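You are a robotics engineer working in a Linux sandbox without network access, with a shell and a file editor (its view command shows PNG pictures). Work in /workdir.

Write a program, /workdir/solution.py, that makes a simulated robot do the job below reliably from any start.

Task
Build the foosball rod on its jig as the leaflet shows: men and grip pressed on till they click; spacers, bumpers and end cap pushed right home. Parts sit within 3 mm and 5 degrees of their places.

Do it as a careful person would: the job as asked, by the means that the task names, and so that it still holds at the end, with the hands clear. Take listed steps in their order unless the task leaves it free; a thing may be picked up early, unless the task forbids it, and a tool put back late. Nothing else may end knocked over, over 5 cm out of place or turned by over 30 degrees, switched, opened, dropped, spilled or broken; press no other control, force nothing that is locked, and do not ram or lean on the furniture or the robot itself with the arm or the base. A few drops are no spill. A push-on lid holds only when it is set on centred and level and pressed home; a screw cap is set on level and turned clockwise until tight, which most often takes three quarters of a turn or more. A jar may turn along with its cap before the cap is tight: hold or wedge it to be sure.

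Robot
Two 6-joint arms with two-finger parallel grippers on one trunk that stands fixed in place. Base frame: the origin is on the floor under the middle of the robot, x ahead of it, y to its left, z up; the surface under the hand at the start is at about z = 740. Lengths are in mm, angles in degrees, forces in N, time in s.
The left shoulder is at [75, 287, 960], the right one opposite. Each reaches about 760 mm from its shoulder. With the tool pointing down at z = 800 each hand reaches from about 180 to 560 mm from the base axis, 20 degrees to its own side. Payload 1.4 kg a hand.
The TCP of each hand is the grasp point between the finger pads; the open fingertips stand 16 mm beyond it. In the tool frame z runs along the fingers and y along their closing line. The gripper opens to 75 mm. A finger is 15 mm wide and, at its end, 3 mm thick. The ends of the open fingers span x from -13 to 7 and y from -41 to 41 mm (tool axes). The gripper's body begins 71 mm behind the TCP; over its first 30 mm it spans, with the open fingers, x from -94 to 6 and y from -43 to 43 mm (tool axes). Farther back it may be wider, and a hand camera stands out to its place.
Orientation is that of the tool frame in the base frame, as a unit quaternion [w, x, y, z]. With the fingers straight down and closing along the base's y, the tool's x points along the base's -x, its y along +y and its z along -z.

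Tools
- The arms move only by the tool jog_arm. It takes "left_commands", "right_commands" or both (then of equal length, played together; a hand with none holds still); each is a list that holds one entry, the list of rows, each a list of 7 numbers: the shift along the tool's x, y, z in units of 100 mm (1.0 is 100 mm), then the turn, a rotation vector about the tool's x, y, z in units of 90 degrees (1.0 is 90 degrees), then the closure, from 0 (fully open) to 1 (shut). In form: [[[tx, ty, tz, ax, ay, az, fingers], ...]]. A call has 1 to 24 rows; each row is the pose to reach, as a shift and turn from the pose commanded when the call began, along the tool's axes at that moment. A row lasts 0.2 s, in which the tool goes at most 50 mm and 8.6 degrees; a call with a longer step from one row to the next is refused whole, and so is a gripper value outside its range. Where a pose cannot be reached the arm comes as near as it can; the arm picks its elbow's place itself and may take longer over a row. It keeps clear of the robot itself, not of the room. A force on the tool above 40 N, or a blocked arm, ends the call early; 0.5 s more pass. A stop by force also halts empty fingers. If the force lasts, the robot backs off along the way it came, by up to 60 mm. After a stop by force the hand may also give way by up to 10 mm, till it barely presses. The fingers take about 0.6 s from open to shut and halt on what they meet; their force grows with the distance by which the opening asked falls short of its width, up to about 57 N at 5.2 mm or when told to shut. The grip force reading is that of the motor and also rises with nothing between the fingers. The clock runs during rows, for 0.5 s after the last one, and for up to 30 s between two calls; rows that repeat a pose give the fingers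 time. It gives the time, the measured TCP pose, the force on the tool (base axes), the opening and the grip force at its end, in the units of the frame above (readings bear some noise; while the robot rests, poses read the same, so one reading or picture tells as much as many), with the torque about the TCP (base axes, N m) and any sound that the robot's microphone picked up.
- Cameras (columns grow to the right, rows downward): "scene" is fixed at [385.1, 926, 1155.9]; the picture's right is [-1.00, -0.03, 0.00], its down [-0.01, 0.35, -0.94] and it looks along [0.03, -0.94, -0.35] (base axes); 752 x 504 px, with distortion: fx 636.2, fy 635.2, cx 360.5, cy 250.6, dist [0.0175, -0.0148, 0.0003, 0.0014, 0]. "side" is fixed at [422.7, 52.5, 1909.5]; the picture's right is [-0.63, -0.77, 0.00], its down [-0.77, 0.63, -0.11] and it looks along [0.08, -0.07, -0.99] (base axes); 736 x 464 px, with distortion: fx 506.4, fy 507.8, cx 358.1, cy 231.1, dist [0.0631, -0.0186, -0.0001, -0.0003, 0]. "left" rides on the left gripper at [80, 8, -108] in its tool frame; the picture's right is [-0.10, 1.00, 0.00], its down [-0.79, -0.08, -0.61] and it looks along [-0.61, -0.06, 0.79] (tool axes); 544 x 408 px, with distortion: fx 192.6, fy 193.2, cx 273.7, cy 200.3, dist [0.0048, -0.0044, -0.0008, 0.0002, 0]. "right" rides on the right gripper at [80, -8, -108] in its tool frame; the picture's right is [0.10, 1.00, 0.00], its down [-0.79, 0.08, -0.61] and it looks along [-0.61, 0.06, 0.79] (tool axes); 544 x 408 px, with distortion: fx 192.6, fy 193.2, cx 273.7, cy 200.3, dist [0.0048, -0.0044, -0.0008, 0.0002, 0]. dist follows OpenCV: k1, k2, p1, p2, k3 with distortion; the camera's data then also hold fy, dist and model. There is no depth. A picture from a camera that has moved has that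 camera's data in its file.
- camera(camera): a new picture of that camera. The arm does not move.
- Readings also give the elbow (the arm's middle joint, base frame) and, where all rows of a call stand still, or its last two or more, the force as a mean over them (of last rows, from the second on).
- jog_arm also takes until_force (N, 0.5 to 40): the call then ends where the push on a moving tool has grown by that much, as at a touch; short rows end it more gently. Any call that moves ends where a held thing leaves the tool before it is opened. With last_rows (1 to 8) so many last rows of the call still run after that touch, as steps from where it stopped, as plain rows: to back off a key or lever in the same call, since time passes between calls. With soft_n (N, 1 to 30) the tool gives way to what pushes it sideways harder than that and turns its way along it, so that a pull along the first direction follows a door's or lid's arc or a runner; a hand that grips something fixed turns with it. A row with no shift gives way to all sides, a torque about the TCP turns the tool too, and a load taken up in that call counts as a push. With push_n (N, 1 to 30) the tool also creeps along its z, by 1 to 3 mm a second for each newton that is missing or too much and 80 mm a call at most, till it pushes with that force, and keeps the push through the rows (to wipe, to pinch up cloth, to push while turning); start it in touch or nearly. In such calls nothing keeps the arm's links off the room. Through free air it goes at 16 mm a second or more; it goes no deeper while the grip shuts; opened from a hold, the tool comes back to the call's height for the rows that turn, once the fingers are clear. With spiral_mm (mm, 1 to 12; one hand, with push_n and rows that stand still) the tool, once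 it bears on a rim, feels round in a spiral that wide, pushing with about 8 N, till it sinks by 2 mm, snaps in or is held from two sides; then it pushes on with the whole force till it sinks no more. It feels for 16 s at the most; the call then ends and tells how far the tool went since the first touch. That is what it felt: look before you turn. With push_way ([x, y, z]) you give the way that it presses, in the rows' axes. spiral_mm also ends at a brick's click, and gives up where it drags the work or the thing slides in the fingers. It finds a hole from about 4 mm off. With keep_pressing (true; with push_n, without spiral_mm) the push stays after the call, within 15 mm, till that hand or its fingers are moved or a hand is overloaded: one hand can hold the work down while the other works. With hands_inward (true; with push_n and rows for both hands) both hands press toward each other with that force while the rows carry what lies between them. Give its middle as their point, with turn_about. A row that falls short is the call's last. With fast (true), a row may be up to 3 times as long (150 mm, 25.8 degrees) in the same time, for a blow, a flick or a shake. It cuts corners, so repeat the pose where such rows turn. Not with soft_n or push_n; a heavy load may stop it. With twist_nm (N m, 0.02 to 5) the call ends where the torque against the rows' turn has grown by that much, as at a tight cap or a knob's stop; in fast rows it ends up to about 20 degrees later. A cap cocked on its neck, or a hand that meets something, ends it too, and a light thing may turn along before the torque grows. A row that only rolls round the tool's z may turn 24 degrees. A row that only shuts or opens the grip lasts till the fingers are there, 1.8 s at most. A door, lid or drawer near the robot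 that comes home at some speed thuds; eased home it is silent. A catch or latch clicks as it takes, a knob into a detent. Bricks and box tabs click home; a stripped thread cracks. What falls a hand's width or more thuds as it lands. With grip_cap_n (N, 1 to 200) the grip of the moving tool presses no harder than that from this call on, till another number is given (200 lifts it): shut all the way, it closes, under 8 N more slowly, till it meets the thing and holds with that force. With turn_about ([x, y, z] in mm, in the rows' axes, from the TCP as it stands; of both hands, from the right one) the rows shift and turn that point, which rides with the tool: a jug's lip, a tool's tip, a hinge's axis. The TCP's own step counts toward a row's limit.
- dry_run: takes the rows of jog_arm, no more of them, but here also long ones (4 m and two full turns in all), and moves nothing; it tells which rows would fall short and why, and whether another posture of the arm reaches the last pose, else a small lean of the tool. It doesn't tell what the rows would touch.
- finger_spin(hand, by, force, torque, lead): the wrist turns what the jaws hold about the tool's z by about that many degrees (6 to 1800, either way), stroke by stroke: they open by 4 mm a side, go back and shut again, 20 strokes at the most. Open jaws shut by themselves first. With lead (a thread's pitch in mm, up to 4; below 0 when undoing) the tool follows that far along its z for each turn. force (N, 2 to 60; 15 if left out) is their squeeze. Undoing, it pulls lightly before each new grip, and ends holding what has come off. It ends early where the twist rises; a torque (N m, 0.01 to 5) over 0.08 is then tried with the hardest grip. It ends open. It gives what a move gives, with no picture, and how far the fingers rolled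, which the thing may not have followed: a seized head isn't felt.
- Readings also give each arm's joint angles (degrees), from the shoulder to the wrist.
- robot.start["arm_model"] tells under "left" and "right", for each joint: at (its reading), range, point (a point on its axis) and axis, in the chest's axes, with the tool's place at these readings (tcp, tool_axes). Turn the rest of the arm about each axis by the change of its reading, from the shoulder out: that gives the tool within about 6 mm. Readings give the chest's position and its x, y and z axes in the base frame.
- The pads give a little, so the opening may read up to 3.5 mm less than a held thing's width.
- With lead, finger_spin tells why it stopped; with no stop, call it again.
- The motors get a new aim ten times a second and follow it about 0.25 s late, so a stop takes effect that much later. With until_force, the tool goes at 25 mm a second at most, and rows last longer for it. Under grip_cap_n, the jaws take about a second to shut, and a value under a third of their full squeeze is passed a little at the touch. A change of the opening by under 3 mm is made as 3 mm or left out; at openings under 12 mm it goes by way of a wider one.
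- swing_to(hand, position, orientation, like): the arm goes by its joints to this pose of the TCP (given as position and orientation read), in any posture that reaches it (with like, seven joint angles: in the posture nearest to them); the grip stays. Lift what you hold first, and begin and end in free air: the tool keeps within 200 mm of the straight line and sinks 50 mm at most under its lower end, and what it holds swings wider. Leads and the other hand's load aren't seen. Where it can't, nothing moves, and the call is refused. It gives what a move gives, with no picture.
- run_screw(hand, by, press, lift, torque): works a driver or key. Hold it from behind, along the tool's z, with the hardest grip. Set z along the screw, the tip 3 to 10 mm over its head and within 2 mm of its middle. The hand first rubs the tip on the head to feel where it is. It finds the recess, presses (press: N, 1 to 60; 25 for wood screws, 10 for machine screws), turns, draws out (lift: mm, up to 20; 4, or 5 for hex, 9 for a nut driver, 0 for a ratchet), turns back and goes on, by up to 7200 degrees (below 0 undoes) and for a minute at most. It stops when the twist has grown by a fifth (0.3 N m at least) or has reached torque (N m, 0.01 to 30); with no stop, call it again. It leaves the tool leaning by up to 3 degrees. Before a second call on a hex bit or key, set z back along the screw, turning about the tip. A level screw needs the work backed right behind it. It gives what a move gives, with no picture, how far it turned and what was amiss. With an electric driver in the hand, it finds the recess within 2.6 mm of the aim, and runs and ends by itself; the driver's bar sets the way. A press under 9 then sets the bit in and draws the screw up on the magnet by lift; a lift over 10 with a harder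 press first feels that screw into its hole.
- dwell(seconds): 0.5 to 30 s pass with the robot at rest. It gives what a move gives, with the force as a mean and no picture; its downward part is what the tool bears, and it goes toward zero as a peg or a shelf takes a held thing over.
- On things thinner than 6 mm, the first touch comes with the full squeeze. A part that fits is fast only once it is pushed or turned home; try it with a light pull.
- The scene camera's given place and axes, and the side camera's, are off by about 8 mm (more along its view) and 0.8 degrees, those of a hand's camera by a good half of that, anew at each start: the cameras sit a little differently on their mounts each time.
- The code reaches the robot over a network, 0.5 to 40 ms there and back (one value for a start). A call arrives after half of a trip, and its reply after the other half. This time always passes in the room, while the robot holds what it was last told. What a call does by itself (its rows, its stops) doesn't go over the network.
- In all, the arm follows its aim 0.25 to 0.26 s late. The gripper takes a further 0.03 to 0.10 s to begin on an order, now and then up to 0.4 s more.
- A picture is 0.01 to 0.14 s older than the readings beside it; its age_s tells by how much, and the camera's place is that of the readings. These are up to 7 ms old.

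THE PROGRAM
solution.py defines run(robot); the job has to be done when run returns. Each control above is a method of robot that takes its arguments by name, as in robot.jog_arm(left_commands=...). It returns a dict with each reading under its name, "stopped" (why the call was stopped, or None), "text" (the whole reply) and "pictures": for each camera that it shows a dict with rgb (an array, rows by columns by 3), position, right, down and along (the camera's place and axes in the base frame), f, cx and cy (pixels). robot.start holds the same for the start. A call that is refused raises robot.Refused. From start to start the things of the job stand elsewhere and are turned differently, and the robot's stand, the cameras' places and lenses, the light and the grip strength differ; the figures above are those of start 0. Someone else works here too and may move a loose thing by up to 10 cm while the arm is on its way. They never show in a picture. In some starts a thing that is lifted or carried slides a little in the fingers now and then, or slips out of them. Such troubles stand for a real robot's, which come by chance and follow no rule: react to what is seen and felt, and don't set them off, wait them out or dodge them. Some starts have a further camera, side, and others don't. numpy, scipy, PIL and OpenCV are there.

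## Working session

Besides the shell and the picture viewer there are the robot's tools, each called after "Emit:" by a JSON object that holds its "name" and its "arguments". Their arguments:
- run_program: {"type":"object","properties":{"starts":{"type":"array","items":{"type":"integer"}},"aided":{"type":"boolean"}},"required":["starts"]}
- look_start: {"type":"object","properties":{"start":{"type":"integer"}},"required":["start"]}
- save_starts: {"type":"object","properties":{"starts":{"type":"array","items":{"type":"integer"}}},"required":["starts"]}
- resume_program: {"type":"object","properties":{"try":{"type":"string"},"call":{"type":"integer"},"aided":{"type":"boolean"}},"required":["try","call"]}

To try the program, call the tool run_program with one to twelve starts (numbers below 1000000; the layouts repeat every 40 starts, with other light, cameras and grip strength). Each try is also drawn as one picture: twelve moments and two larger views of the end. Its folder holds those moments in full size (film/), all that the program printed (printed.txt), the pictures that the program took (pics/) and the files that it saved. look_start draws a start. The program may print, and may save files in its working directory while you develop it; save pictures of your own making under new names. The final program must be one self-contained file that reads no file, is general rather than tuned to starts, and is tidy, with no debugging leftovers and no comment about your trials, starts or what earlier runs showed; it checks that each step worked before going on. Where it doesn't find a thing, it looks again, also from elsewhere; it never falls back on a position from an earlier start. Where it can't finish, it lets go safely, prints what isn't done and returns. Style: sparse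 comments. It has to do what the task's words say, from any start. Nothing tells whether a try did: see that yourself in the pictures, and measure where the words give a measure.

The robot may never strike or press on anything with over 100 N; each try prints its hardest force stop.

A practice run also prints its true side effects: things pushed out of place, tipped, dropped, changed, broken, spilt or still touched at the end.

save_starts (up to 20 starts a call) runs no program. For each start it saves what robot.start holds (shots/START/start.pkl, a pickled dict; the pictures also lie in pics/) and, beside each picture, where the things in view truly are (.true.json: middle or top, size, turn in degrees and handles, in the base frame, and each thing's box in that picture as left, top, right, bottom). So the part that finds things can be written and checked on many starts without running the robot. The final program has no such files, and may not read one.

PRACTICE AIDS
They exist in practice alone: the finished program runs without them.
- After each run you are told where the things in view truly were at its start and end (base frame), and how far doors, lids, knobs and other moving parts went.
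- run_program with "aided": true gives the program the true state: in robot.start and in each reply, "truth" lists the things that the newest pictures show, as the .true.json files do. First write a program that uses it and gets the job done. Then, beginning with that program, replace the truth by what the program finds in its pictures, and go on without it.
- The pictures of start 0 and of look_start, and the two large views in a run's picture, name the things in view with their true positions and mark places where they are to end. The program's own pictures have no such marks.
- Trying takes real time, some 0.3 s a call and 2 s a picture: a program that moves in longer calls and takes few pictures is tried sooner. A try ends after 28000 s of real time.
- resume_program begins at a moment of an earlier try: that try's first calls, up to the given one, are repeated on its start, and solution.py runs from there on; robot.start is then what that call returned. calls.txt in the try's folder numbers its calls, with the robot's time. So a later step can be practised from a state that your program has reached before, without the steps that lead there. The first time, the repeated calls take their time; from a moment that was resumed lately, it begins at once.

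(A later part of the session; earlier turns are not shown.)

```bash
cd /workdir; wc -l src/*.py; cat src/a_base.py src/b_vision.py
```

```text
  154 src/a_base.py
  297 src/b_vision.py
   92 src/c_shapes.py
  209 src/d_arm.py
  162 src/e_plan.py
  293 src/f_find.py
  212 src/g_job.py
  437 src/h_steps.py
 1856 total
"""Builds the foosball rod on its jig with two soft arms, guided by edge fits of known shapes."""
import functools
import itertools

import cv2
import numpy as np
from scipy import ndimage
from scipy.linalg import block_diag
from scipy.optimize import linear_sum_assignment
from scipy.spatial import ConvexHull
from scipy.spatial.transform import Rotation

EX, EY, EZ = np.eye(3)
ORIGIN = np.zeros(3)
SIDE = {"left": 1, "right": -1}
norm = np.linalg.norm


class Trouble(Exception):
    """A step did not go as it should."""


# ---------------------------------------------------------------- poses (mm, degrees; also in stacks)

def turn(vector):
    vector = np.radians(np.asarray(vector, float))
    return Rotation.from_rotvec(vector.reshape(-1, 3)).as_matrix().reshape(vector.shape + (3,))


def rotvec(R):
    return np.degrees(Rotation.from_matrix(R[..., :3, :3].reshape(-1, 3, 3)).as_rotvec()).reshape(R.shape[:-2] + (3,))


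def pose(p=ORIGIN, R=np.eye(3)):
    p = np.asarray(p, float)
    M = np.zeros(np.broadcast_shapes(p.shape[:-1], R.shape[:-2]) + (4, 4))
    M[..., :3, :3], M[..., :3, 3], M[..., 3, 3] = R[..., :3, :3], p, 1
    return M


def spin(axis, angle):
    return pose(R=turn(np.multiply.outer(angle, axis)))


def rx(angle):
    return spin(EX, angle)


def ry(angle):
    return spin(EY, angle)


def rz(angle):
    return spin(EZ, angle)


def place(M):
    return M[..., :3, 3]


def inv(M):
    R = np.swapaxes(M[..., :3, :3], -1, -2)
    return pose(-(R @ M[..., :3, 3:])[..., 0], R)


def carry(M, points):
    points = np.asarray(points, float)
    return points @ np.swapaxes(M[..., :3, :3], -1, -2) + (place(M) if points.ndim == 1 else place(M)[..., None, :])


def shifted(M, d):
    return pose(place(M) + d, M)


def twist(x, centre):
    """The motion that shifts by x[:3] and turns by x[3:] about centre."""
    R = turn(x[..., 3:6])
    return pose(centre + x[..., :3] - R @ centre, R)


def gap(A, B):
    """Shift and turn, in world axes, that take pose B to pose A."""
    return np.concatenate([place(A) - place(B), rotvec(A @ inv(B))], -1)


def nudged(M, x):
    x = np.asarray(x, float)
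    return pose(place(M) + x[..., :3], turn(x[..., 3:]) @ M[..., :3, :3])


def unit(v):
    return v / np.maximum(norm(v, axis=-1, keepdims=True), 1e-9)


def angle(x, y):
    return np.degrees(np.arctan2(y, x))


def wrap(a):
    return (a + 180) % 360 - 180


def cos(a):
    return np.cos(np.radians(a))


def sin(a):
    return np.sin(np.radians(a))


def spread(shift, tilt, axes=np.eye(3)):
    """Covariance of a twist from its standard deviations along the given axes."""
    A = np.kron(np.eye(2), axes[:3, :3])
    return A @ np.diag(np.r_[np.broadcast_to(shift, 3), np.broadcast_to(tilt, 3)] ** 2) @ A.T


def grid(*axes):
    return np.array(list(itertools.product(*axes)), float)


DOWN = ry(180)

# ---------------------------------------------------------------- arm kinematics

LIMITS = np.array([[-140, 140], [-80, 112], [20, 170], [-86, 86], [6, 174], [-116, 116]])


def links(q, s):
    """Frames of the six joints and of the tool, in the base frame; s is 1 for the left arm, -1 for the right."""
    q = np.moveaxis(q, -1, 0)
    steps = (pose([60, 300 * s, 960], rz(-s * q[0])), pose([20, 0, 0], ry(q[1])), pose([0, 0, 264], ry(q[2] - 90)),
             pose([245, 0, 60], ry(q[3])), pose([74, 0, 0], rz(s * (q[4] - 90))), pose([35.3, 0, 0], rx(-s * q[5])),
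             pose([131, 0, -44], ry(90)))
    return list(itertools.accumulate(steps, np.matmul))


def joint_axes(frames, s):
    return np.stack([F[..., :3, :3] @ a for F, a in zip(frames, (-s * EZ, EY, EY, EY, s * EZ, -s * EX))], -2)


def joints(M, s):
    """Joint angles, elbow up, for a tool pose, and the mm of reach to spare."""
    wx, wy, wz = np.moveaxis(carry(M, [-44, 0, -166.3]) - [60, 300 * s, 960], -1, 0)
    yaw = angle(wx, wy)
    R = rz(-yaw) @ M
    pitch, swing = angle(R[..., 0, 2], -R[..., 2, 2]), np.degrees(np.arcsin(np.clip(R[..., 1, 2], -1, 1)))
    x, z = np.hypot(wx, wy) - 20 - 74 * cos(pitch), wz + 74 * sin(pitch)
    d, fore = np.hypot(x, z), np.hypot(245, 60)
    bend = np.degrees(np.arccos(np.clip((d * d - 264 ** 2 - fore ** 2) / (2 * 264 * fore), -1, 1)))
    shoulder = angle(z, x) - angle(264 + fore * cos(bend), fore * sin(bend))
    elbow = bend + angle(245, 60)
    R = rz(-swing) @ ry(-pitch) @ R
    return np.stack([-s * yaw, shoulder, elbow, wrap(pitch - shoulder - elbow + 90), 90 + s * swing,
                     -s * angle(R[..., 1, 1], R[..., 2, 1])], -1), 264 + fore - d


# ---------------------------------------------------------------- shapes and their edges

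TABLE, WOOD, RED, WHITE, BLACK, STEEL, FINGER = range(7)
CONTRASTS = (BLACK, FINGER), (WHITE,), (RED,), (STEEL,)
SWELL = np.array([0.4, 0.4, 0.3, 1.0])  # pixels by which blur and sheen may shift such edges


def box(x0, x1, y0, y1, z0, z1):
    return grid((x0, x1), (y0, y1), (z0, z1))


def circle(r, z, n=24):
    a = np.arange(n) * 360 / n
    return np.c_[r * cos(a), r * sin(a), np.full(n, float(z))]


def cylinder(r, z0, z1, n=24):
    return np.r_[circle(r, z0, n), circle(r, z1, n)]


class Shape:
    """Convex parts as (corners, material) and flat marks as (corners, normal, material)."""

    def __init__(self, parts, marks=(), step=1.5):
        corners, edges, self.planes = [], [], []
        count = 0
        for points, _ in parts:
            hull = ConvexHull(points)
            n = hull.equations[:, :3]
            self.planes.append(hull.equations[np.unique(np.round(hull.equations, 3) + 0.0, axis=0, return_index=True)[1]])
            for i, (simplex, others) in enumerate(zip(hull.simplices, hull.neighbors)):
                for k, j in enumerate(others):
                    if j > i and n[i] @ n[j] < 0.9995:
                        edges.append((*(np.delete(simplex, k) + count), *n[i], *n[j], -1))
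            corners.append(points)
            count += len(points)
        for points, normal, material in marks:
            edges += [(count + i, count + (i + 1) % len(points), *normal, *normal, material) for i in range(len(points))]
            corners.append(points)
            count += len(points)
        self.parts, self.material = zip(*parts)
        self.corners = np.vstack(corners)
        self.middles = np.array([(p.min(0) + p.max(0)) / 2 for p in self.parts])
        self.radii = np.array([norm(p - c, axis=1).max() for p, c in zip(self.parts, self.middles)])
        self.hull = self.corners[ConvexHull(self.corners).vertices]
        edges = np.array(edges)
        a, b = self.corners[edges[:, :2].T.astype(int)]
        pieces = np.ceil(norm(b - a, axis=1) / step).astype(int)
        which = np.repeat(np.arange(len(edges)), pieces)
        share = np.concatenate([(np.arange(k) + 0.5) / k for k in pieces])[:, None]
        self.points, self.tangents = a[which] + share * (b - a)[which], unit(b - a)[which]
        self.lengths = (norm(b - a, axis=1) / pieces)[which]
        self.n1, self.n2, self.mark = edges[which, 2:5], edges[which, 5:8], edges[which, 8].astype(int)
        self.smooth = ((self.n1 * self.n2).sum(1) > 0.86) & (self.mark < 0)
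        self.lot = np.arange(len(which)) * 0.618034 % 1


def cast(bodies, eye, rays):
    """Distance, material and normal of the first hit of each unit ray on (shape, pose) bodies."""
    best, material, normal = np.full(len(rays), np.inf), np.zeros(len(rays), int), np.tile(EZ, (len(rays), 1))
    for shape, M in bodies:
        start, local = (eye - place(M)) @ M[:3, :3], rays @ M[:3, :3]
        to = shape.middles - start
        near = (to ** 2).sum(1) - np.maximum(local @ to.T, 0) ** 2 < shape.radii ** 2
        for k in np.flatnonzero(near.any(0)):
            i, planes = np.flatnonzero(near[:, k]), shape.planes[k]
            slope = local[i] @ planes[:, :3].T + 1e-12
            t = -(planes[:, :3] @ start + planes[:, 3]) / slope
            entries = np.where(slope < 0, t, -np.inf)
            entry = entries.max(1)
            hit = (entry > 0) & (entry < np.where(slope > 0, t, np.inf).min(1)) & (entry < best[i])
            i = i[hit]
            best[i], material[i], normal[i] = entry[hit], shape.material[k], planes[entries[hit].argmax(1), :3] @ M[:3, :3].T
    return best, material, normal


class View:
    """A picture with its lens, the camera's pose, the bodies in its way and the channels in which edges are sought."""

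    def __init__(self, picture):
        self.rgb = picture["rgb"]
        self.f = np.array([picture["f"], picture.get("fy", picture["f"])])
        self.c = np.array([picture["cx"], picture["cy"]])
        self.dist = np.asarray(picture.get("dist", np.zeros(5)), float)
        u, _, v = np.linalg.svd(np.array([picture["right"], picture["down"], picture["along"]]).T)
        self.pose = pose(picture["position"], u @ v)
        self.size = np.array(self.rgb.shape[1::-1])
        self.hand = []
        r, g, b = np.moveaxis(cv2.GaussianBlur(self.rgb.astype(np.float32), (0, 0), 0.6), 2, 0)
        self.light = (r + g + b) / 3
        level = np.percentile(self.light, 70)
        self.bright = np.log(self.light + 0.6 * level)
        self.red = (r - 1.6 * g + 0.6 * b) / (r + 0.15 * level)
        self.warm = (r - b) / (self.light + 0.4 * level)
        self.blue = np.log(b + 0.6 * level)
        gx, gy = (cv2.Sobel(self.bright, cv2.CV_32F, *d) / 8 for d in ((1, 0), (0, 1)))
        self.grain = [cv2.GaussianBlur(c / (gx * gx + gy * gy + 0.02 ** 2), (0, 0), 1.5) for c in (gx * gx - gy * gy, 2 * gx * gy)]

    @property
    def eye(self):
        return place(self.pose)

    def free(self):
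        """1 at the pixels that the hand doesn't hide."""
        return 1 - cv2.dilate(self.outline(self.hand), np.ones((5, 5))).astype(np.float32)

    def project(self, points):
        p = (points - self.eye) @ self.pose[:3, :3]
        z = np.maximum(p[..., 2], 1e-3)
        x, y = np.clip(p[..., 0] / z, -2.5, 2.5), np.clip(p[..., 1] / z, -2.5, 2.5)
        k1, k2, p1, p2, k3 = self.dist
        s = np.minimum(x * x + y * y, 1.1 * ((self.size / self.f / 2) ** 2).sum())
        radial = 1 + s * (k1 + s * (k2 + s * k3))
        return np.stack([x * radial + 2 * p1 * x * y + p2 * (s + 2 * x * x),
                         y * radial + 2 * p2 * x * y + p1 * (s + 2 * y * y)], -1) * self.f + self.c

    def rays(self, pixels):
        K = np.array([[self.f[0], 0, self.c[0]], [0, self.f[1], self.c[1]], [0, 0, 1]])
        xy = cv2.undistortPoints(np.asarray(pixels, float).reshape(-1, 1, 2), K, self.dist)[:, 0]
        return unit(np.c_[xy, np.ones(len(xy))]) @ self.pose[:3, :3].T

    def on_plane(self, pixels, z):
        d = self.rays(pixels)
        return self.eye + d * ((z - self.eye[2]) / np.minimum(d[:, 2], -1e-3))[:, None]

    def inside(self, pixels, margin=2):
        return ((pixels > margin) & (pixels < self.size - 1 - margin)).all(-1)

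    def sample(self, channel, pixels):
        count = pixels.size // 2
        rows = np.resize(pixels.astype(np.float32), (count // 1024 + 1, 1024, 2))
        values = cv2.remap(channel, rows, None, cv2.INTER_LINEAR, borderMode=cv2.BORDER_REPLICATE)
        return values.ravel()[:count].reshape(pixels.shape[:-1])

    def lined_up(self, pixels, across):
        """From -1 to 1, how well the picture's lines at those pixels have the given normals."""
        u, v = np.moveaxis(across, -1, 0)
        a, b = (self.sample(channel, pixels) for channel in self.grain)
        return (a * (u * u - v * v) + b * 2 * u * v) * self.inside(pixels)

    def outline(self, bodies):
        """The pixels that the bodies cover."""
        mask = np.zeros(self.rgb.shape[:2], np.uint8)
        for shape, M in bodies:
            for part in shape.parts:
                points = carry(M, part)
                if ((points - self.eye) @ self.pose[:3, 2]).min() > 1:
                    cv2.fillConvexPoly(mask, cv2.convexHull(np.round(self.project(points) * 8).astype(np.int32)), 1, shift=3)
        return mask


class Edges:
    """The visible edge points of some bodies, with the material on either side of each."""

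    def __init__(self, view, bodies, others=(), spacing=2.5, most=900):
        eye, found = view.eye, []
        for shape, M in bodies:
            to_eye = carry(inv(M), eye) - shape.points
            a, b = (shape.n1 * to_eye).sum(1) > 0, (shape.n2 * to_eye).sum(1) > 0
            i = np.flatnonzero(np.where(shape.smooth, a != b, a | b))
            p = carry(M, shape.points[i])
            uv = view.project(p)
            along = view.project(p + 0.2 * shape.tangents[i] @ M[:3, :3].T) - uv
            size = norm(along, axis=1) * 5 * shape.lengths[i]
            keep = view.inside(uv) & ((p - eye) @ view.pose[:3, 2] > 15)
            found.append(np.c_[p, uv, unit(along), shape.lot[i] / (size + 1e-9), shape.mark[i]][keep])
        found = np.vstack(found)
        found = found[found[:, 7] < 1 / spacing]
        found = found[np.argsort(found[:, 7])[:most * 4]]
        everything = [*bodies, *others, *view.hand]
        depth = norm(found[:, :3] - eye, axis=1)
        found = found[cast(everything, eye, unit(found[:, :3] - eye))[0] > depth - 0.35][:int(most * 1.5)]
        uv, across, mark = found[:, 3:5], found[:, [6, 5]] * [1, -1], found[:, 8].astype(int)
        sides, keep = np.zeros((len(found), 2), int), np.zeros(len(found), bool)
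        if len(found):
            (t0, m0, n0), (t1, m1, n1) = (cast(everything, eye, view.rays(uv + s * across)) for s in (-0.8, 0.8))
            jump = np.abs(np.minimum(t0, 1e4) - np.minimum(t1, 1e4)) > 0.06 * norm(found[:, :3] - eye, axis=1)
            # Marks run anticlockwise round their normal, which tells the side they lie on.
            sides = np.c_[m0, np.where(mark >= 0, mark, m1)]
            keep = (m0 != m1) | ((n0 * n1).sum(1) < 0.85) | jump | (mark >= 0)
            keep &= ~np.isin(sides, (BLACK, FINGER)).all(1)
        keep &= np.cumsum(keep) <= most
        self.view, self.points, self.uv, self.across, self.sides = view, found[keep, :3], uv[keep], across[keep], sides[keep]

    def slopes(self, centre):
        """Pixels that each point moves across its edge per unit of twist about centre."""
        view = self.view
        p = carry(inv(view.pose), self.points)
        n = self.across * view.f
        g = np.c_[n, -(n * p[:, :2]).sum(1) / p[:, 2]] / p[:, 2:] @ view.pose[:3, :3].T
        return np.c_[g, np.radians(np.cross(self.points - centre, g))]

    def swells(self):
        """Pixels that each point moves when the thing of each contrast looks a pixel fatter than it is."""
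        side = np.stack([np.isin(self.sides, materials).astype(int) @ [1, -1] for materials in CONTRASTS], 1)
        return side * (np.cumsum(side != 0, 1) == 1)

    def strengths(self, offsets):
        """How much like its edge the picture is at each of the half-pixel offsets across it."""
        view = self.view
        t = np.r_[offsets[0] - 0.5, offsets, offsets[-1] + 0.5]
        pixels = self.uv[:, None] + t[:, None] * self.across[:, None]
        along = self.across[:, None, ::-1] * [1, -1]

        def rise(channel, rows):
            v = sum(view.sample(channel, pixels[rows] + k * along[rows]) for k in (-1, 0, 1)) / 3
            return v[:, 2:] - v[:, :-2]

        out = np.zeros((len(pixels), len(offsets)), np.float32)
        sides = self.swells()
        for side, channel, scale in zip(sides.T, (view.bright, view.blue, view.red, view.warm), (0.07, -0.1, -0.05, 0.06)):
            rows = side != 0
            if rows.any():
                out[rows] = np.maximum(rise(channel, rows) * side[rows, None] / scale, 0)
        rows = ~sides.any(1)
        if rows.any():
            out[rows] = np.abs(rise(view.bright, rows)) / 0.035
        return out * view.inside(pixels[:, 1:-1], 0)


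def peaks(edges, reach=4):
    """Offsets and weights of the edge-like peaks across each point, of no weight where there is none."""
    t = np.arange(-reach - 0.5, reach + 1, 0.5)
    s = np.vstack([e.strengths(t) for e in edges])
    a, b, c = s[:, :-2], s[:, 1:-1], s[:, 2:]
    top = (b > a) & (b >= c) & (b > 0.2)
    return t[1:-1] + 0.25 * (a - c) / np.minimum(a - 2 * b + c, -1e-6) * top, top * b ** 2 / (1 + b ** 1.5)


def search(edges, J, cov, rng):
    """The twist within the prior that lays most edge points on edges, by narrowing random trials."""
    some = rng.permutation(len(J))[:400]
    root = np.linalg.cholesky(cov + 1e-8 * np.eye(6))
    J = (J[some] @ root).astype(np.float32)
    wide = np.percentile(norm(J, axis=1), 80)
    if wide < 0.7:
        return np.zeros(6)
    reach = min(np.ceil(3 * wide) + 2, 70)
    t = np.arange(-reach, reach + 0.5, 0.5)
    s = np.vstack([e.strengths(t) for e in edges])[some] ** 2
    s = s / (1 + s)
    s = s - ndimage.uniform_filter1d(s, 31, axis=1, mode="nearest") * 0.7
    rows = np.arange(len(s)) * len(t)
    trials, scale = rng.standard_normal((4000, 6)) * 1.2, 1.0
    for _ in range(9):
        scale *= 0.6
        blur = max(1.0, wide * scale * 0.6)
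        smooth = ndimage.gaussian_filter1d(s, blur, axis=1, mode="constant").ravel() * blur ** 0.5
        at = np.clip((trials.astype(np.float32) @ J.T - t[0]) * 2 + 0.5, 0, len(t) - 1).astype(np.int32)
        best = trials[np.argsort(0.4 * (trials ** 2).sum(1) - smooth[at + rows].sum(1))[:40]]
        if wide * scale < 0.3:
            break
        a, b, c = best[rng.integers(40, size=(3, 1200))]
        trials = np.r_[best, a + (b - c) * 0.5 + rng.standard_normal((1200, 6)) * scale * 0.3]
    return root @ best[0]


class Fit:
    """Moves bodies as one, within a prior on their twist about centre, till their edges match the views."""

    def __init__(self, views, bodies, centre, cov, others=(), riders=(), most=900, seek=True):
        rng = np.random.default_rng(0)
        prior = np.linalg.inv(cov + 1e-8 * np.eye(6))
        x, swell, info, left = np.zeros(6), np.zeros(4), prior, cov
        for stage in range(0 if seek else 2, 4):
            M = twist(x, centre)
            edges = [Edges(view, [(s, M @ P) for s, P in bodies], [*others, *((s, M @ P) for s, P in riders)], most=most)
                     for view in views]
            J = np.vstack([e.slopes(centre + x[:3]) for e in edges])
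            self.count, self.score = len(J), 0.0
            if self.count < 12:
                break
            if stage < 2:
                x = x + search(edges, J, left, rng)
                left = np.linalg.inv(prior + J.T @ J / len(J) / 2.5 ** 2)
                continue
            offsets, weights = peaks(edges)
            J, d = np.c_[J, np.vstack([e.swells() for e in edges])], np.r_[np.zeros(6), swell]
            for sigma in (1.5, 1.2, 0.9, 0.7) if stage == 2 else (0.8, 0.6, 0.6):
                w = weights * np.exp(-0.5 * ((offsets - (J @ d)[:, None]) / sigma) ** 2)
                aim, w = (w * offsets).sum(1) / (w.sum(1) + 1e-9), w.sum(1) / (w.sum(1) + 0.35)
                # Neighbouring points err together, so many of them count for few.
                k = w / (0.8 ** 2 + 0.002 * len(w))
                info = block_diag(prior, np.diag(SWELL ** -2)) + J.T @ (J * k[:, None])
                d = np.linalg.solve(info, J.T @ (k * aim) - np.r_[prior @ x, np.zeros(4)])
            x, swell, self.score = x + d[:6], d[6:], w.mean()
        self.x, self.move, self.cov = x, twist(x, centre), np.linalg.inv(info)[:6, :6]
        self.swell = swell  #D
        self.surprise = float(np.sqrt(x @ prior @ x))


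def best_fit(views, bodies, centre, cov, others=(), most=500):
    """The better of a fit close to where the bodies are thought to be and one after a search."""
    return max((Fit(views, bodies, centre, cov * share, others, most=most) for share in (0.25, 1)), key=lambda fit: fit.score)
```

```bash
cd /workdir; cat src/c_shapes.py src/d_arm.py
```

```text
# ---------------------------------------------------------------- the things, in the jig's frame
# Its origin is on the table under the middle nest; x points to the men's heads and y along the rod.

NESTS = np.arange(-240.0, 241, 120)
AXIS = 47.4
ROD_END = 465.0
ROD_REST = pose([84, 0, 30])
HOMES = {"spacer": 260, "bumper": 275, "cap": 456, "grip": 441.5}
CRADLES = {"spacer": (-185, 365, 28.6), "bumper": (-185, 420, 29), "cap": (-121, 395, 28.2), "grip": (-121, 395, 30.6)}


def jig_shape():
    parts = [box(-85.1, 49.1, -279.8, 279.8, 0, 11.1), box(74.3, 93.7, -288, 288, 0, 4)]
    screws = [(x, y, 11.4) for x in (-70.4, 34.4) for y in (-180, 180)]
    for y in NESTS:
        nest = [box(-21.2, 19.1, -14.9, 14.9, 11, 33.4), box(-72, -60.3, -10.9, 10.9, 11, 40.2),
                box(-24.1, -21.2, -19, 19, 11, 36.5), box(19.1, 21.9, -19, 19, 11, 36.5)]
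        nest += [box(*x, s * 16.2, s * 19, 11, 36.5) for x in ((-21.2, -12.7), (12.1, 19.1)) for s in (-1, 1)]
        parts += [p + [0, y, 0] for p in nest]
    for s in (-1, 1):
        parts.append(box(-197.3, -110.6, s * 350.3, s * 439.8, 0, 3.3))
        screws += [(-155.4, s * y, 3.6) for y in (365, 425)]
        for t in (-1, 1):
            parts += [box(84 + t * 7.7, 84 + t * 19.4, s * 288, s * 312, 0, 30.4),
                      box(-185 + t * 8, -185 + t * 10.5, s * 356.5, s * 373.5, 3.3, 17.6),
                      box(-185 + t * 8, -185 + t * 10.5, s * 406.3, s * 433.7, 3.3, 17.6),
                      box(-121 + t * 7, -121 + t * 9.5, 379, 411, 3.3, 17.6) if s > 0 else
                      box(-121 + t * 7.5, -121 + t * 10, -438.5, -351, 3.3, 16.3)]
    return Shape([(p, WOOD) for p in parts], [(circle(3.3, 0, 12) + at, EZ, STEEL) for at in screws])


def rod_shape():
    parts = [(carry(rx(-90), cylinder(7.95, y, y + 155)), STEEL) for y in np.arange(-ROD_END, ROD_END, 155)]
    pin = np.r_[cylinder(2, -10.5, 10.5, 12), cylinder(0.8, -12.5, 12.5, 12)]
    return Shape(parts + [(pin + [0, y, 0], BLACK) for y in NESTS])


def shell_shape(striped):
    """Half a man, lying as it is fitted, with its origin where the rod's axis will pass."""
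    arc = [(8.27 * cos(a), -8.27 * sin(a)) for a in (0, 30, 60, 90)]
    sections = []
    for s, end in ((-1, -20.05), (1, 18.2)):
        sections.append([(end, 0), (s * 8.27, 0), (s * 8.27, -14), (end, -14)])
        sections += [[(s * x0, z0), (s * x1, z1), (s * x1, -14), (s * x0, -14)] for (x0, z0), (x1, z1) in zip(arc, arc[1:])]
    parts = [np.array([(x, y, z) for x, z in section for y in (-15.07, 15.07)]) for section in sections]
    head = np.vstack([circle(cos(e), -sin(e), 20) for e in (0, 22, 45, 67)] + [-EZ])
    parts += [np.r_[grid([-20.05], (-11.8, 11.8), (-8.8, 0)), grid([-55.6], (-7.4, 7.4), (-5.5, 0))],
              box(-75.8, -55.6, -10.8, 10.8, -6.3, 0), box(18.2, 24, -5.1, 5.1, -4.6, 0), head * [10.7, 10.7, 8.5] + [29.9, 0, 0]]
    marks = [(circle(2.5, -8, 12), EZ, BLACK), (circle(2.5, -14, 12)[::-1], -EZ, BLACK)]
    if striped:
        marks += [(grid(x, (-13.9, 13.9), [-14])[[0, 1, 3, 2]], -EZ, WHITE) for x in ((-15.2, -7.6), (6.75, 14.4))]
    M = rx(180 * striped)
    return Shape([(carry(M, p), RED) for p in parts], [(carry(M, p), carry(M, n), m) for p, n, m in marks])


def tube_shape(radius, half, material, bore=0, back=0.0, front=0.0, squash=1.0):
    """A ring or sleeve with its mouth toward z, chamfered at the back and the front and squashed along its y."""
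    outer = np.array([circle(radius - back, -half), circle(radius, back - half), circle(radius, half - front), circle(radius - front, half)])
    inner = cylinder(bore, -half, half).reshape(2, 24, 3)
    parts = [np.r_[outer[:, np.arange(k, k + 3) % 24].reshape(-1, 3), inner[:, [k, (k + 2) % 24]].reshape(-1, 3)]
             for k in range(0, 24, 2)] if bore else [outer.reshape(-1, 3)]
    shape = Shape([(p * [1, squash, 1], material) for p in parts])
    shape.radius, shape.half, shape.bore = radius, half, bore
    return shape


JIG, ROD = jig_shape(), rod_shape()
TUBES = {"spacer": (13.5, 5, WHITE, 8.5), "bumper": (13.6, 10, BLACK, 8.3, 1.2, 1.2),
         "cap": (12.4, 13, BLACK, 0, 2.2), "grip": (16.1, 57, BLACK, 0, 3.5)}
SHAPES = {"rod": ROD, "plain": shell_shape(False), "striped": shell_shape(True), **{k: tube_shape(*v) for k, v in TUBES.items()}}
MIDDLES = {"plain": np.array([-17.6, 0, -7]), "striped": np.array([-17.6, 0, 7])}

# Sections of a finger in the tool's frame: z, x of its back edge, thickness.
SECTIONS = np.array([[16, -6.2, 1.7], [-13, -27.2, 7], [-48, -48, 21.6]])


def finger_shape(s):
    cuts = [np.array([(7, 0.2, z), (x, 0.2, z), (7, t, z), (x, t if z > 0 else t / 2, z)]) * [1, s, 1] for z, x, t in SECTIONS]
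    return Shape([(np.r_[a, b], FINGER) for a, b in zip(cuts, cuts[1:])])


FINGERS = {s: finger_shape(s) for s in (-1, 1)}
SLIDER = Shape([(box(-70, 7, -14, 14, -75, -48), FINGER)])
PALM = Shape([(box(-94, 7, -43, 43, -101, -65), FINGER)])


def hand_bodies(M, width):
    """The two fingers, then the rest of the gripper."""
    return ([(FINGERS[s], M @ pose([0, s * width / 2, 0])) for s in (-1, 1)]
            + [(SLIDER, M @ pose([0, s * (width / 2 + 13.5), 0])) for s in (-1, 1)] + [(PALM, M)])


# ---------------------------------------------------------------- one arm

# Base shift and tilt, joint offsets, joint sag, tool error, and the error that is left at this posture.
ARM_ERRORS = np.r_[25, 25, 15, 0.7, 0.7, 1.5, 1, 1, 1, 3, 3, 3, 0, 0.2, 0.3, 0.6, 0.3, 0.3,
                   1.2, 1.2, 1.2, 0.5, 0.5, 0.5, 0.9, 0.9, 0.9, 0.15, 0.15, 0.15]
STIFFNESS = np.array([80, 80, 80, 10, 10, 10])  # N m a radian
LAG = np.array([0.1, 0.38, 0.06, 0.06, 0.2, 0.1])  # degrees that friction holds each joint back


def between(A, B, count):
    """Poses on the straight way from A to B, without A."""
    return nudged(A, np.outer(np.arange(1, count + 1) / count, gap(B, A)))


class Arm:
    """Moves a hand in the jig's frame, through a model of its readings' errors that pictures keep up to date."""

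    def __init__(self, robot, name):
        self.robot, self.name, self.s = robot, name, SIDE[name]
        self.base, self.errors, self.cov = np.eye(4), np.zeros(30), np.diag(ARM_ERRORS ** 2)
        self.read(robot.start)
        self.aim, self.seen_at = self.reading, self.q
        self.opening, self.load = self.width, 0.0
        self.held = self.taken = self.in_hand = None
        self.stay()
        self.told_mount = inv(self.reading) @ View(robot.start["pictures"][name]).pose
        self.mount, self.mount_cov = self.told_mount, spread(4, 0.45)

    def read(self, reply):
        w, *xyz = reply[self.name + "_orientation"]
        self.reading = pose(reply[self.name + "_position"], Rotation.from_quat([*xyz, w]).as_matrix())
        self.width = reply[self.name + "_gripper_width"]
        self.force = self.base[:3, :3] @ reply.get(self.name + "_mean force", reply[self.name + "_ft_force"])

    @property
    def q(self):
        return joints(self.reading, self.s)[0]

    @property
    def tool(self):
        return self.model(self.q, self.errors)

    def sag(self, q):
        """The lever of the hand's weight about each joint."""
        frames = links(q, self.s)
        levers = carry(frames[-1], [-40, 0, -90])[..., None, :] - np.stack([place(F) for F in frames[:6]], -2)
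        return (np.cross(EZ, levers) * joint_axes(frames, self.s)).sum(-1) / 150

    def ends(self, x):
        return self.base @ twist(x[..., :6], np.array([60, 300 * self.s, 960])), twist(x[..., 18:24], ORIGIN)

    def model(self, q, x):
        base, tip = self.ends(x)
        return nudged(base @ links(q + x[..., 6:12] + x[..., 12:18] * self.sag(q), self.s)[-1] @ tip, x[..., 24:])

    def solve(self, M):
        """The joint readings at which the tool is truly at M, and the reach to spare."""
        base, tip = self.ends(self.errors)
        q, spare = joints(inv(base) @ nudged(M, -self.errors[24:]) @ inv(tip), self.s)
        q = q - self.errors[6:12]
        return q - self.errors[12:18] * self.sag(q), spare

    def strain(self, M):
        """A cost that grows near the arm's limits and is infinite beyond them."""
        q, spare = self.solve(M)
        room = np.minimum(q - LIMITS[:, 0], LIMITS[:, 1] - q).min(-1)
        return np.where((room > 0) & (spare > 4), 4 / (spare + 1e-3) + 1 / (room + 1), np.inf)

    # -------- sight

    def view(self):
        view = View(self.robot.camera(camera=self.name)["pictures"][self.name])
        self.reading = view.pose @ inv(self.told_mount)
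        return view

    def find_fingers(self, view, width):
        view.pose, bodies = self.mount, hand_bodies(np.eye(4), width)
        fit = Fit([view], bodies[:2], ORIGIN, self.mount_cov, bodies[2:])
        if fit.score > 0.35:
            self.mount, self.mount_cov = inv(fit.move) @ self.mount, fit.cov + spread(0.3, 0.05)

    def pose_view(self, view, q, width):
        tool = self.model(q, self.errors)
        view.pose, view.hand = tool @ self.mount, hand_bodies(tool, width)
        return tool

    def locate(self, view, q, width, landmarks, others):
        """Corrects the model by how the landmarks lie in a picture taken at the joint readings q."""
        keep = np.r_[np.ones(24), np.full(6, 0.9 * np.exp(-norm(q - self.seen_at) / 25))]
        self.errors, self.seen_at = self.errors * keep, q
        self.cov = self.cov * np.outer(keep, keep) + np.diag(ARM_ERRORS ** 2 * (1 - keep ** 2))
        tool = self.pose_view(view, q, width)
        H = gap(tool, self.model(q, self.errors + np.eye(30) * 0.01)).T / 0.01
        S = H @ self.cov @ H.T
        fit = Fit([view], landmarks, place(tool), S * 1.5, riders=others)
        if fit.score > 0.3:
            gain = self.cov @ H.T @ np.linalg.inv(S)
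            for _ in range(3):
                self.errors = self.errors + gain @ gap(self.model(q, self.errors), inv(fit.move) @ tool)
            self.cov = self.cov - gain @ (S - fit.cov / 1.5) @ gain.T
            self.pose_view(view, q, width)
        return fit

    # -------- motion

    def give(self, q, force):
        """How far beyond q the soft joints have to be sent for the tool to press with that force."""
        frames = links(q, self.s)
        point = place(self.in_hand) if self.held and self.held.kind != "rod" else ORIGIN
        levers = carry(frames[-1], point)[..., None, :] - np.stack([place(F) for F in frames[:6]], -2)
        force = np.asarray(force, float) @ self.base[:3, :3]
        return np.degrees((np.cross(levers, force[..., None, :]) * joint_axes(frames, self.s)).sum(-1) / 1000 / STIFFNESS)

    def strength(self, M, way):
        """The force that way with which the tool can press at M before the arm counts as blocked."""
        return 16.3 / np.abs(self.give(self.solve(M)[0], way)).max(-1)

    def orders(self, poses, force=ORIGIN):
        """The joint angles to ask for on the way through the poses."""
        q = np.clip(self.solve(np.array(poses))[0], *(LIMITS + [-1, 1]).T)
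        leads = []
        for step in np.diff(np.r_[[self.asked], q], axis=0):
            self.heading = np.clip(self.heading + step / 0.15, -1, 1)
            leads.append(self.heading * LAG)
        self.goal, self.asked = poses[-1], q[-1]
        return q + leads + self.give(q, force + EZ * self.load) + self.trim

    def inch(self, shifts, point=ORIGIN):
        """Changes of the joint angles that shift a point of the tool a little without the shoulder, which sticks most."""
        tip, q = pose(point), self.q
        J = gap(self.model(q + np.eye(6) * 0.01, self.errors) @ tip, self.tool @ tip).T * [[100], [100], [100], [120], [120], [120]]
        return shifts @ np.linalg.solve(J.T @ J + np.diag([0.1, 900, 0.1, 0.1, 0.1, 0.1]), J[:3].T).T

    def way(self, M, step=12):
        """Poses on the straight way from where the hand was last sent to M."""
        d = gap(M, self.goal)
        return [*between(self.goal, M, int(max(norm(d[:3]) / step, norm(d[3:]) / 6)) + 1), M]

    def follow(self, poses, force=ORIGIN, wobble=0, **options):
        return play({self: self.orders(poses, force) + wobble}, **options)

    def slide(self, M, step=12, force=ORIGIN):
        return self.follow(self.way(M, step), force)

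    def grip(self, opening, force=200):
        return grip([self], opening, force)

    def stay(self):
        """Takes the place where the hand is as the one where it should be."""
        self.goal, self.asked, self.heading, self.trim = self.tool, self.q, np.zeros(6), np.zeros(6)


def play(tracks, **options):
    """Plays joint angles, as many for each arm, as rows. Returns the last reply."""
    arms = list(tracks)
    rows, last = [], np.array([arm.aim for arm in arms])
    for aims in np.stack([links(np.array(tracks[arm]), arm.s)[-1] for arm in arms], 1):
        step = gap(aims, last)
        count = int(max(norm(step[:, :3], axis=1).max() / 47, norm(step[:, 3:], axis=1).max() / 8.3)) + 1
        rows += [nudged(last, step * (k + 1) / count) for k in range(count)]
        last = aims
    for i in range(0, len(rows), 24):
        commands = {}
        for k, arm in enumerate(arms):
            steps = inv(arm.aim) @ np.array(rows[i:i + 24])[:, k]
            closure = np.full(len(steps), np.clip(1 - arm.opening / 75, 0, 1))
            commands[arm.name + "_commands"] = [np.c_[place(steps) / 100, rotvec(steps) / 90, closure].tolist()]
        reply = arms[0].robot.jog_arm(**commands, **options)
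        for arm, aim in zip(arms, rows[i:i + 24][-1]):
            arm.read(reply)
            arm.aim = aim
            if reply["stopped"]:
                arm.aim = arm.reading
                arm.stay()
        if reply["stopped"]:
            print("  STOP", reply["stopped"][:150])  #D
            break
    return reply


def grip(arms, opening, force=200):
    for arm in arms:
        arm.opening = opening
    return play({arm: [joints(arm.aim, arm.s)[0]] for arm in arms}, grip_cap_n=force)


def move(goals, step=12, force=ORIGIN):
    """Takes the hands straight to their goals, in step with each other."""
    count = max(len(arm.way(M, step)) for arm, M in goals.items()) - 1
    return play({arm: arm.orders([*between(arm.goal, M, count), M], force) for arm, M in goals.items()})


def settle(goals, within, tries=4, point=ORIGIN):
    """Edges the hands on till that point of each is within so many mm, along each axis, of where its goal has it."""
    if max(norm(gap(M, arm.goal) * [1, 1, 1, 3, 3, 3]) for arm, M in goals.items()) > 5:
        move(goals, 6)
    for arm, M in goals.items():
        q = arm.solve(M)[0]
        arm.goal, arm.asked, arm.trim = M, q, arm.trim + arm.asked - q
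    for k in range(tries + 1):
        misses = np.array([carry(M, point) - carry(arm.tool, point) for arm, M in goals.items()])
        if k == tries or norm(misses / within, axis=1).max() < 1:
            print("    settle", k, misses.round(1).tolist())  #D
            return
        for arm, miss in zip(goals, misses):
            arm.trim = arm.trim + arm.inch(np.clip(miss, -5, 5) * (0.8 if k == 0 else 0.6), point)
        play({arm: arm.orders([M]) for arm, M in goals.items()})
```

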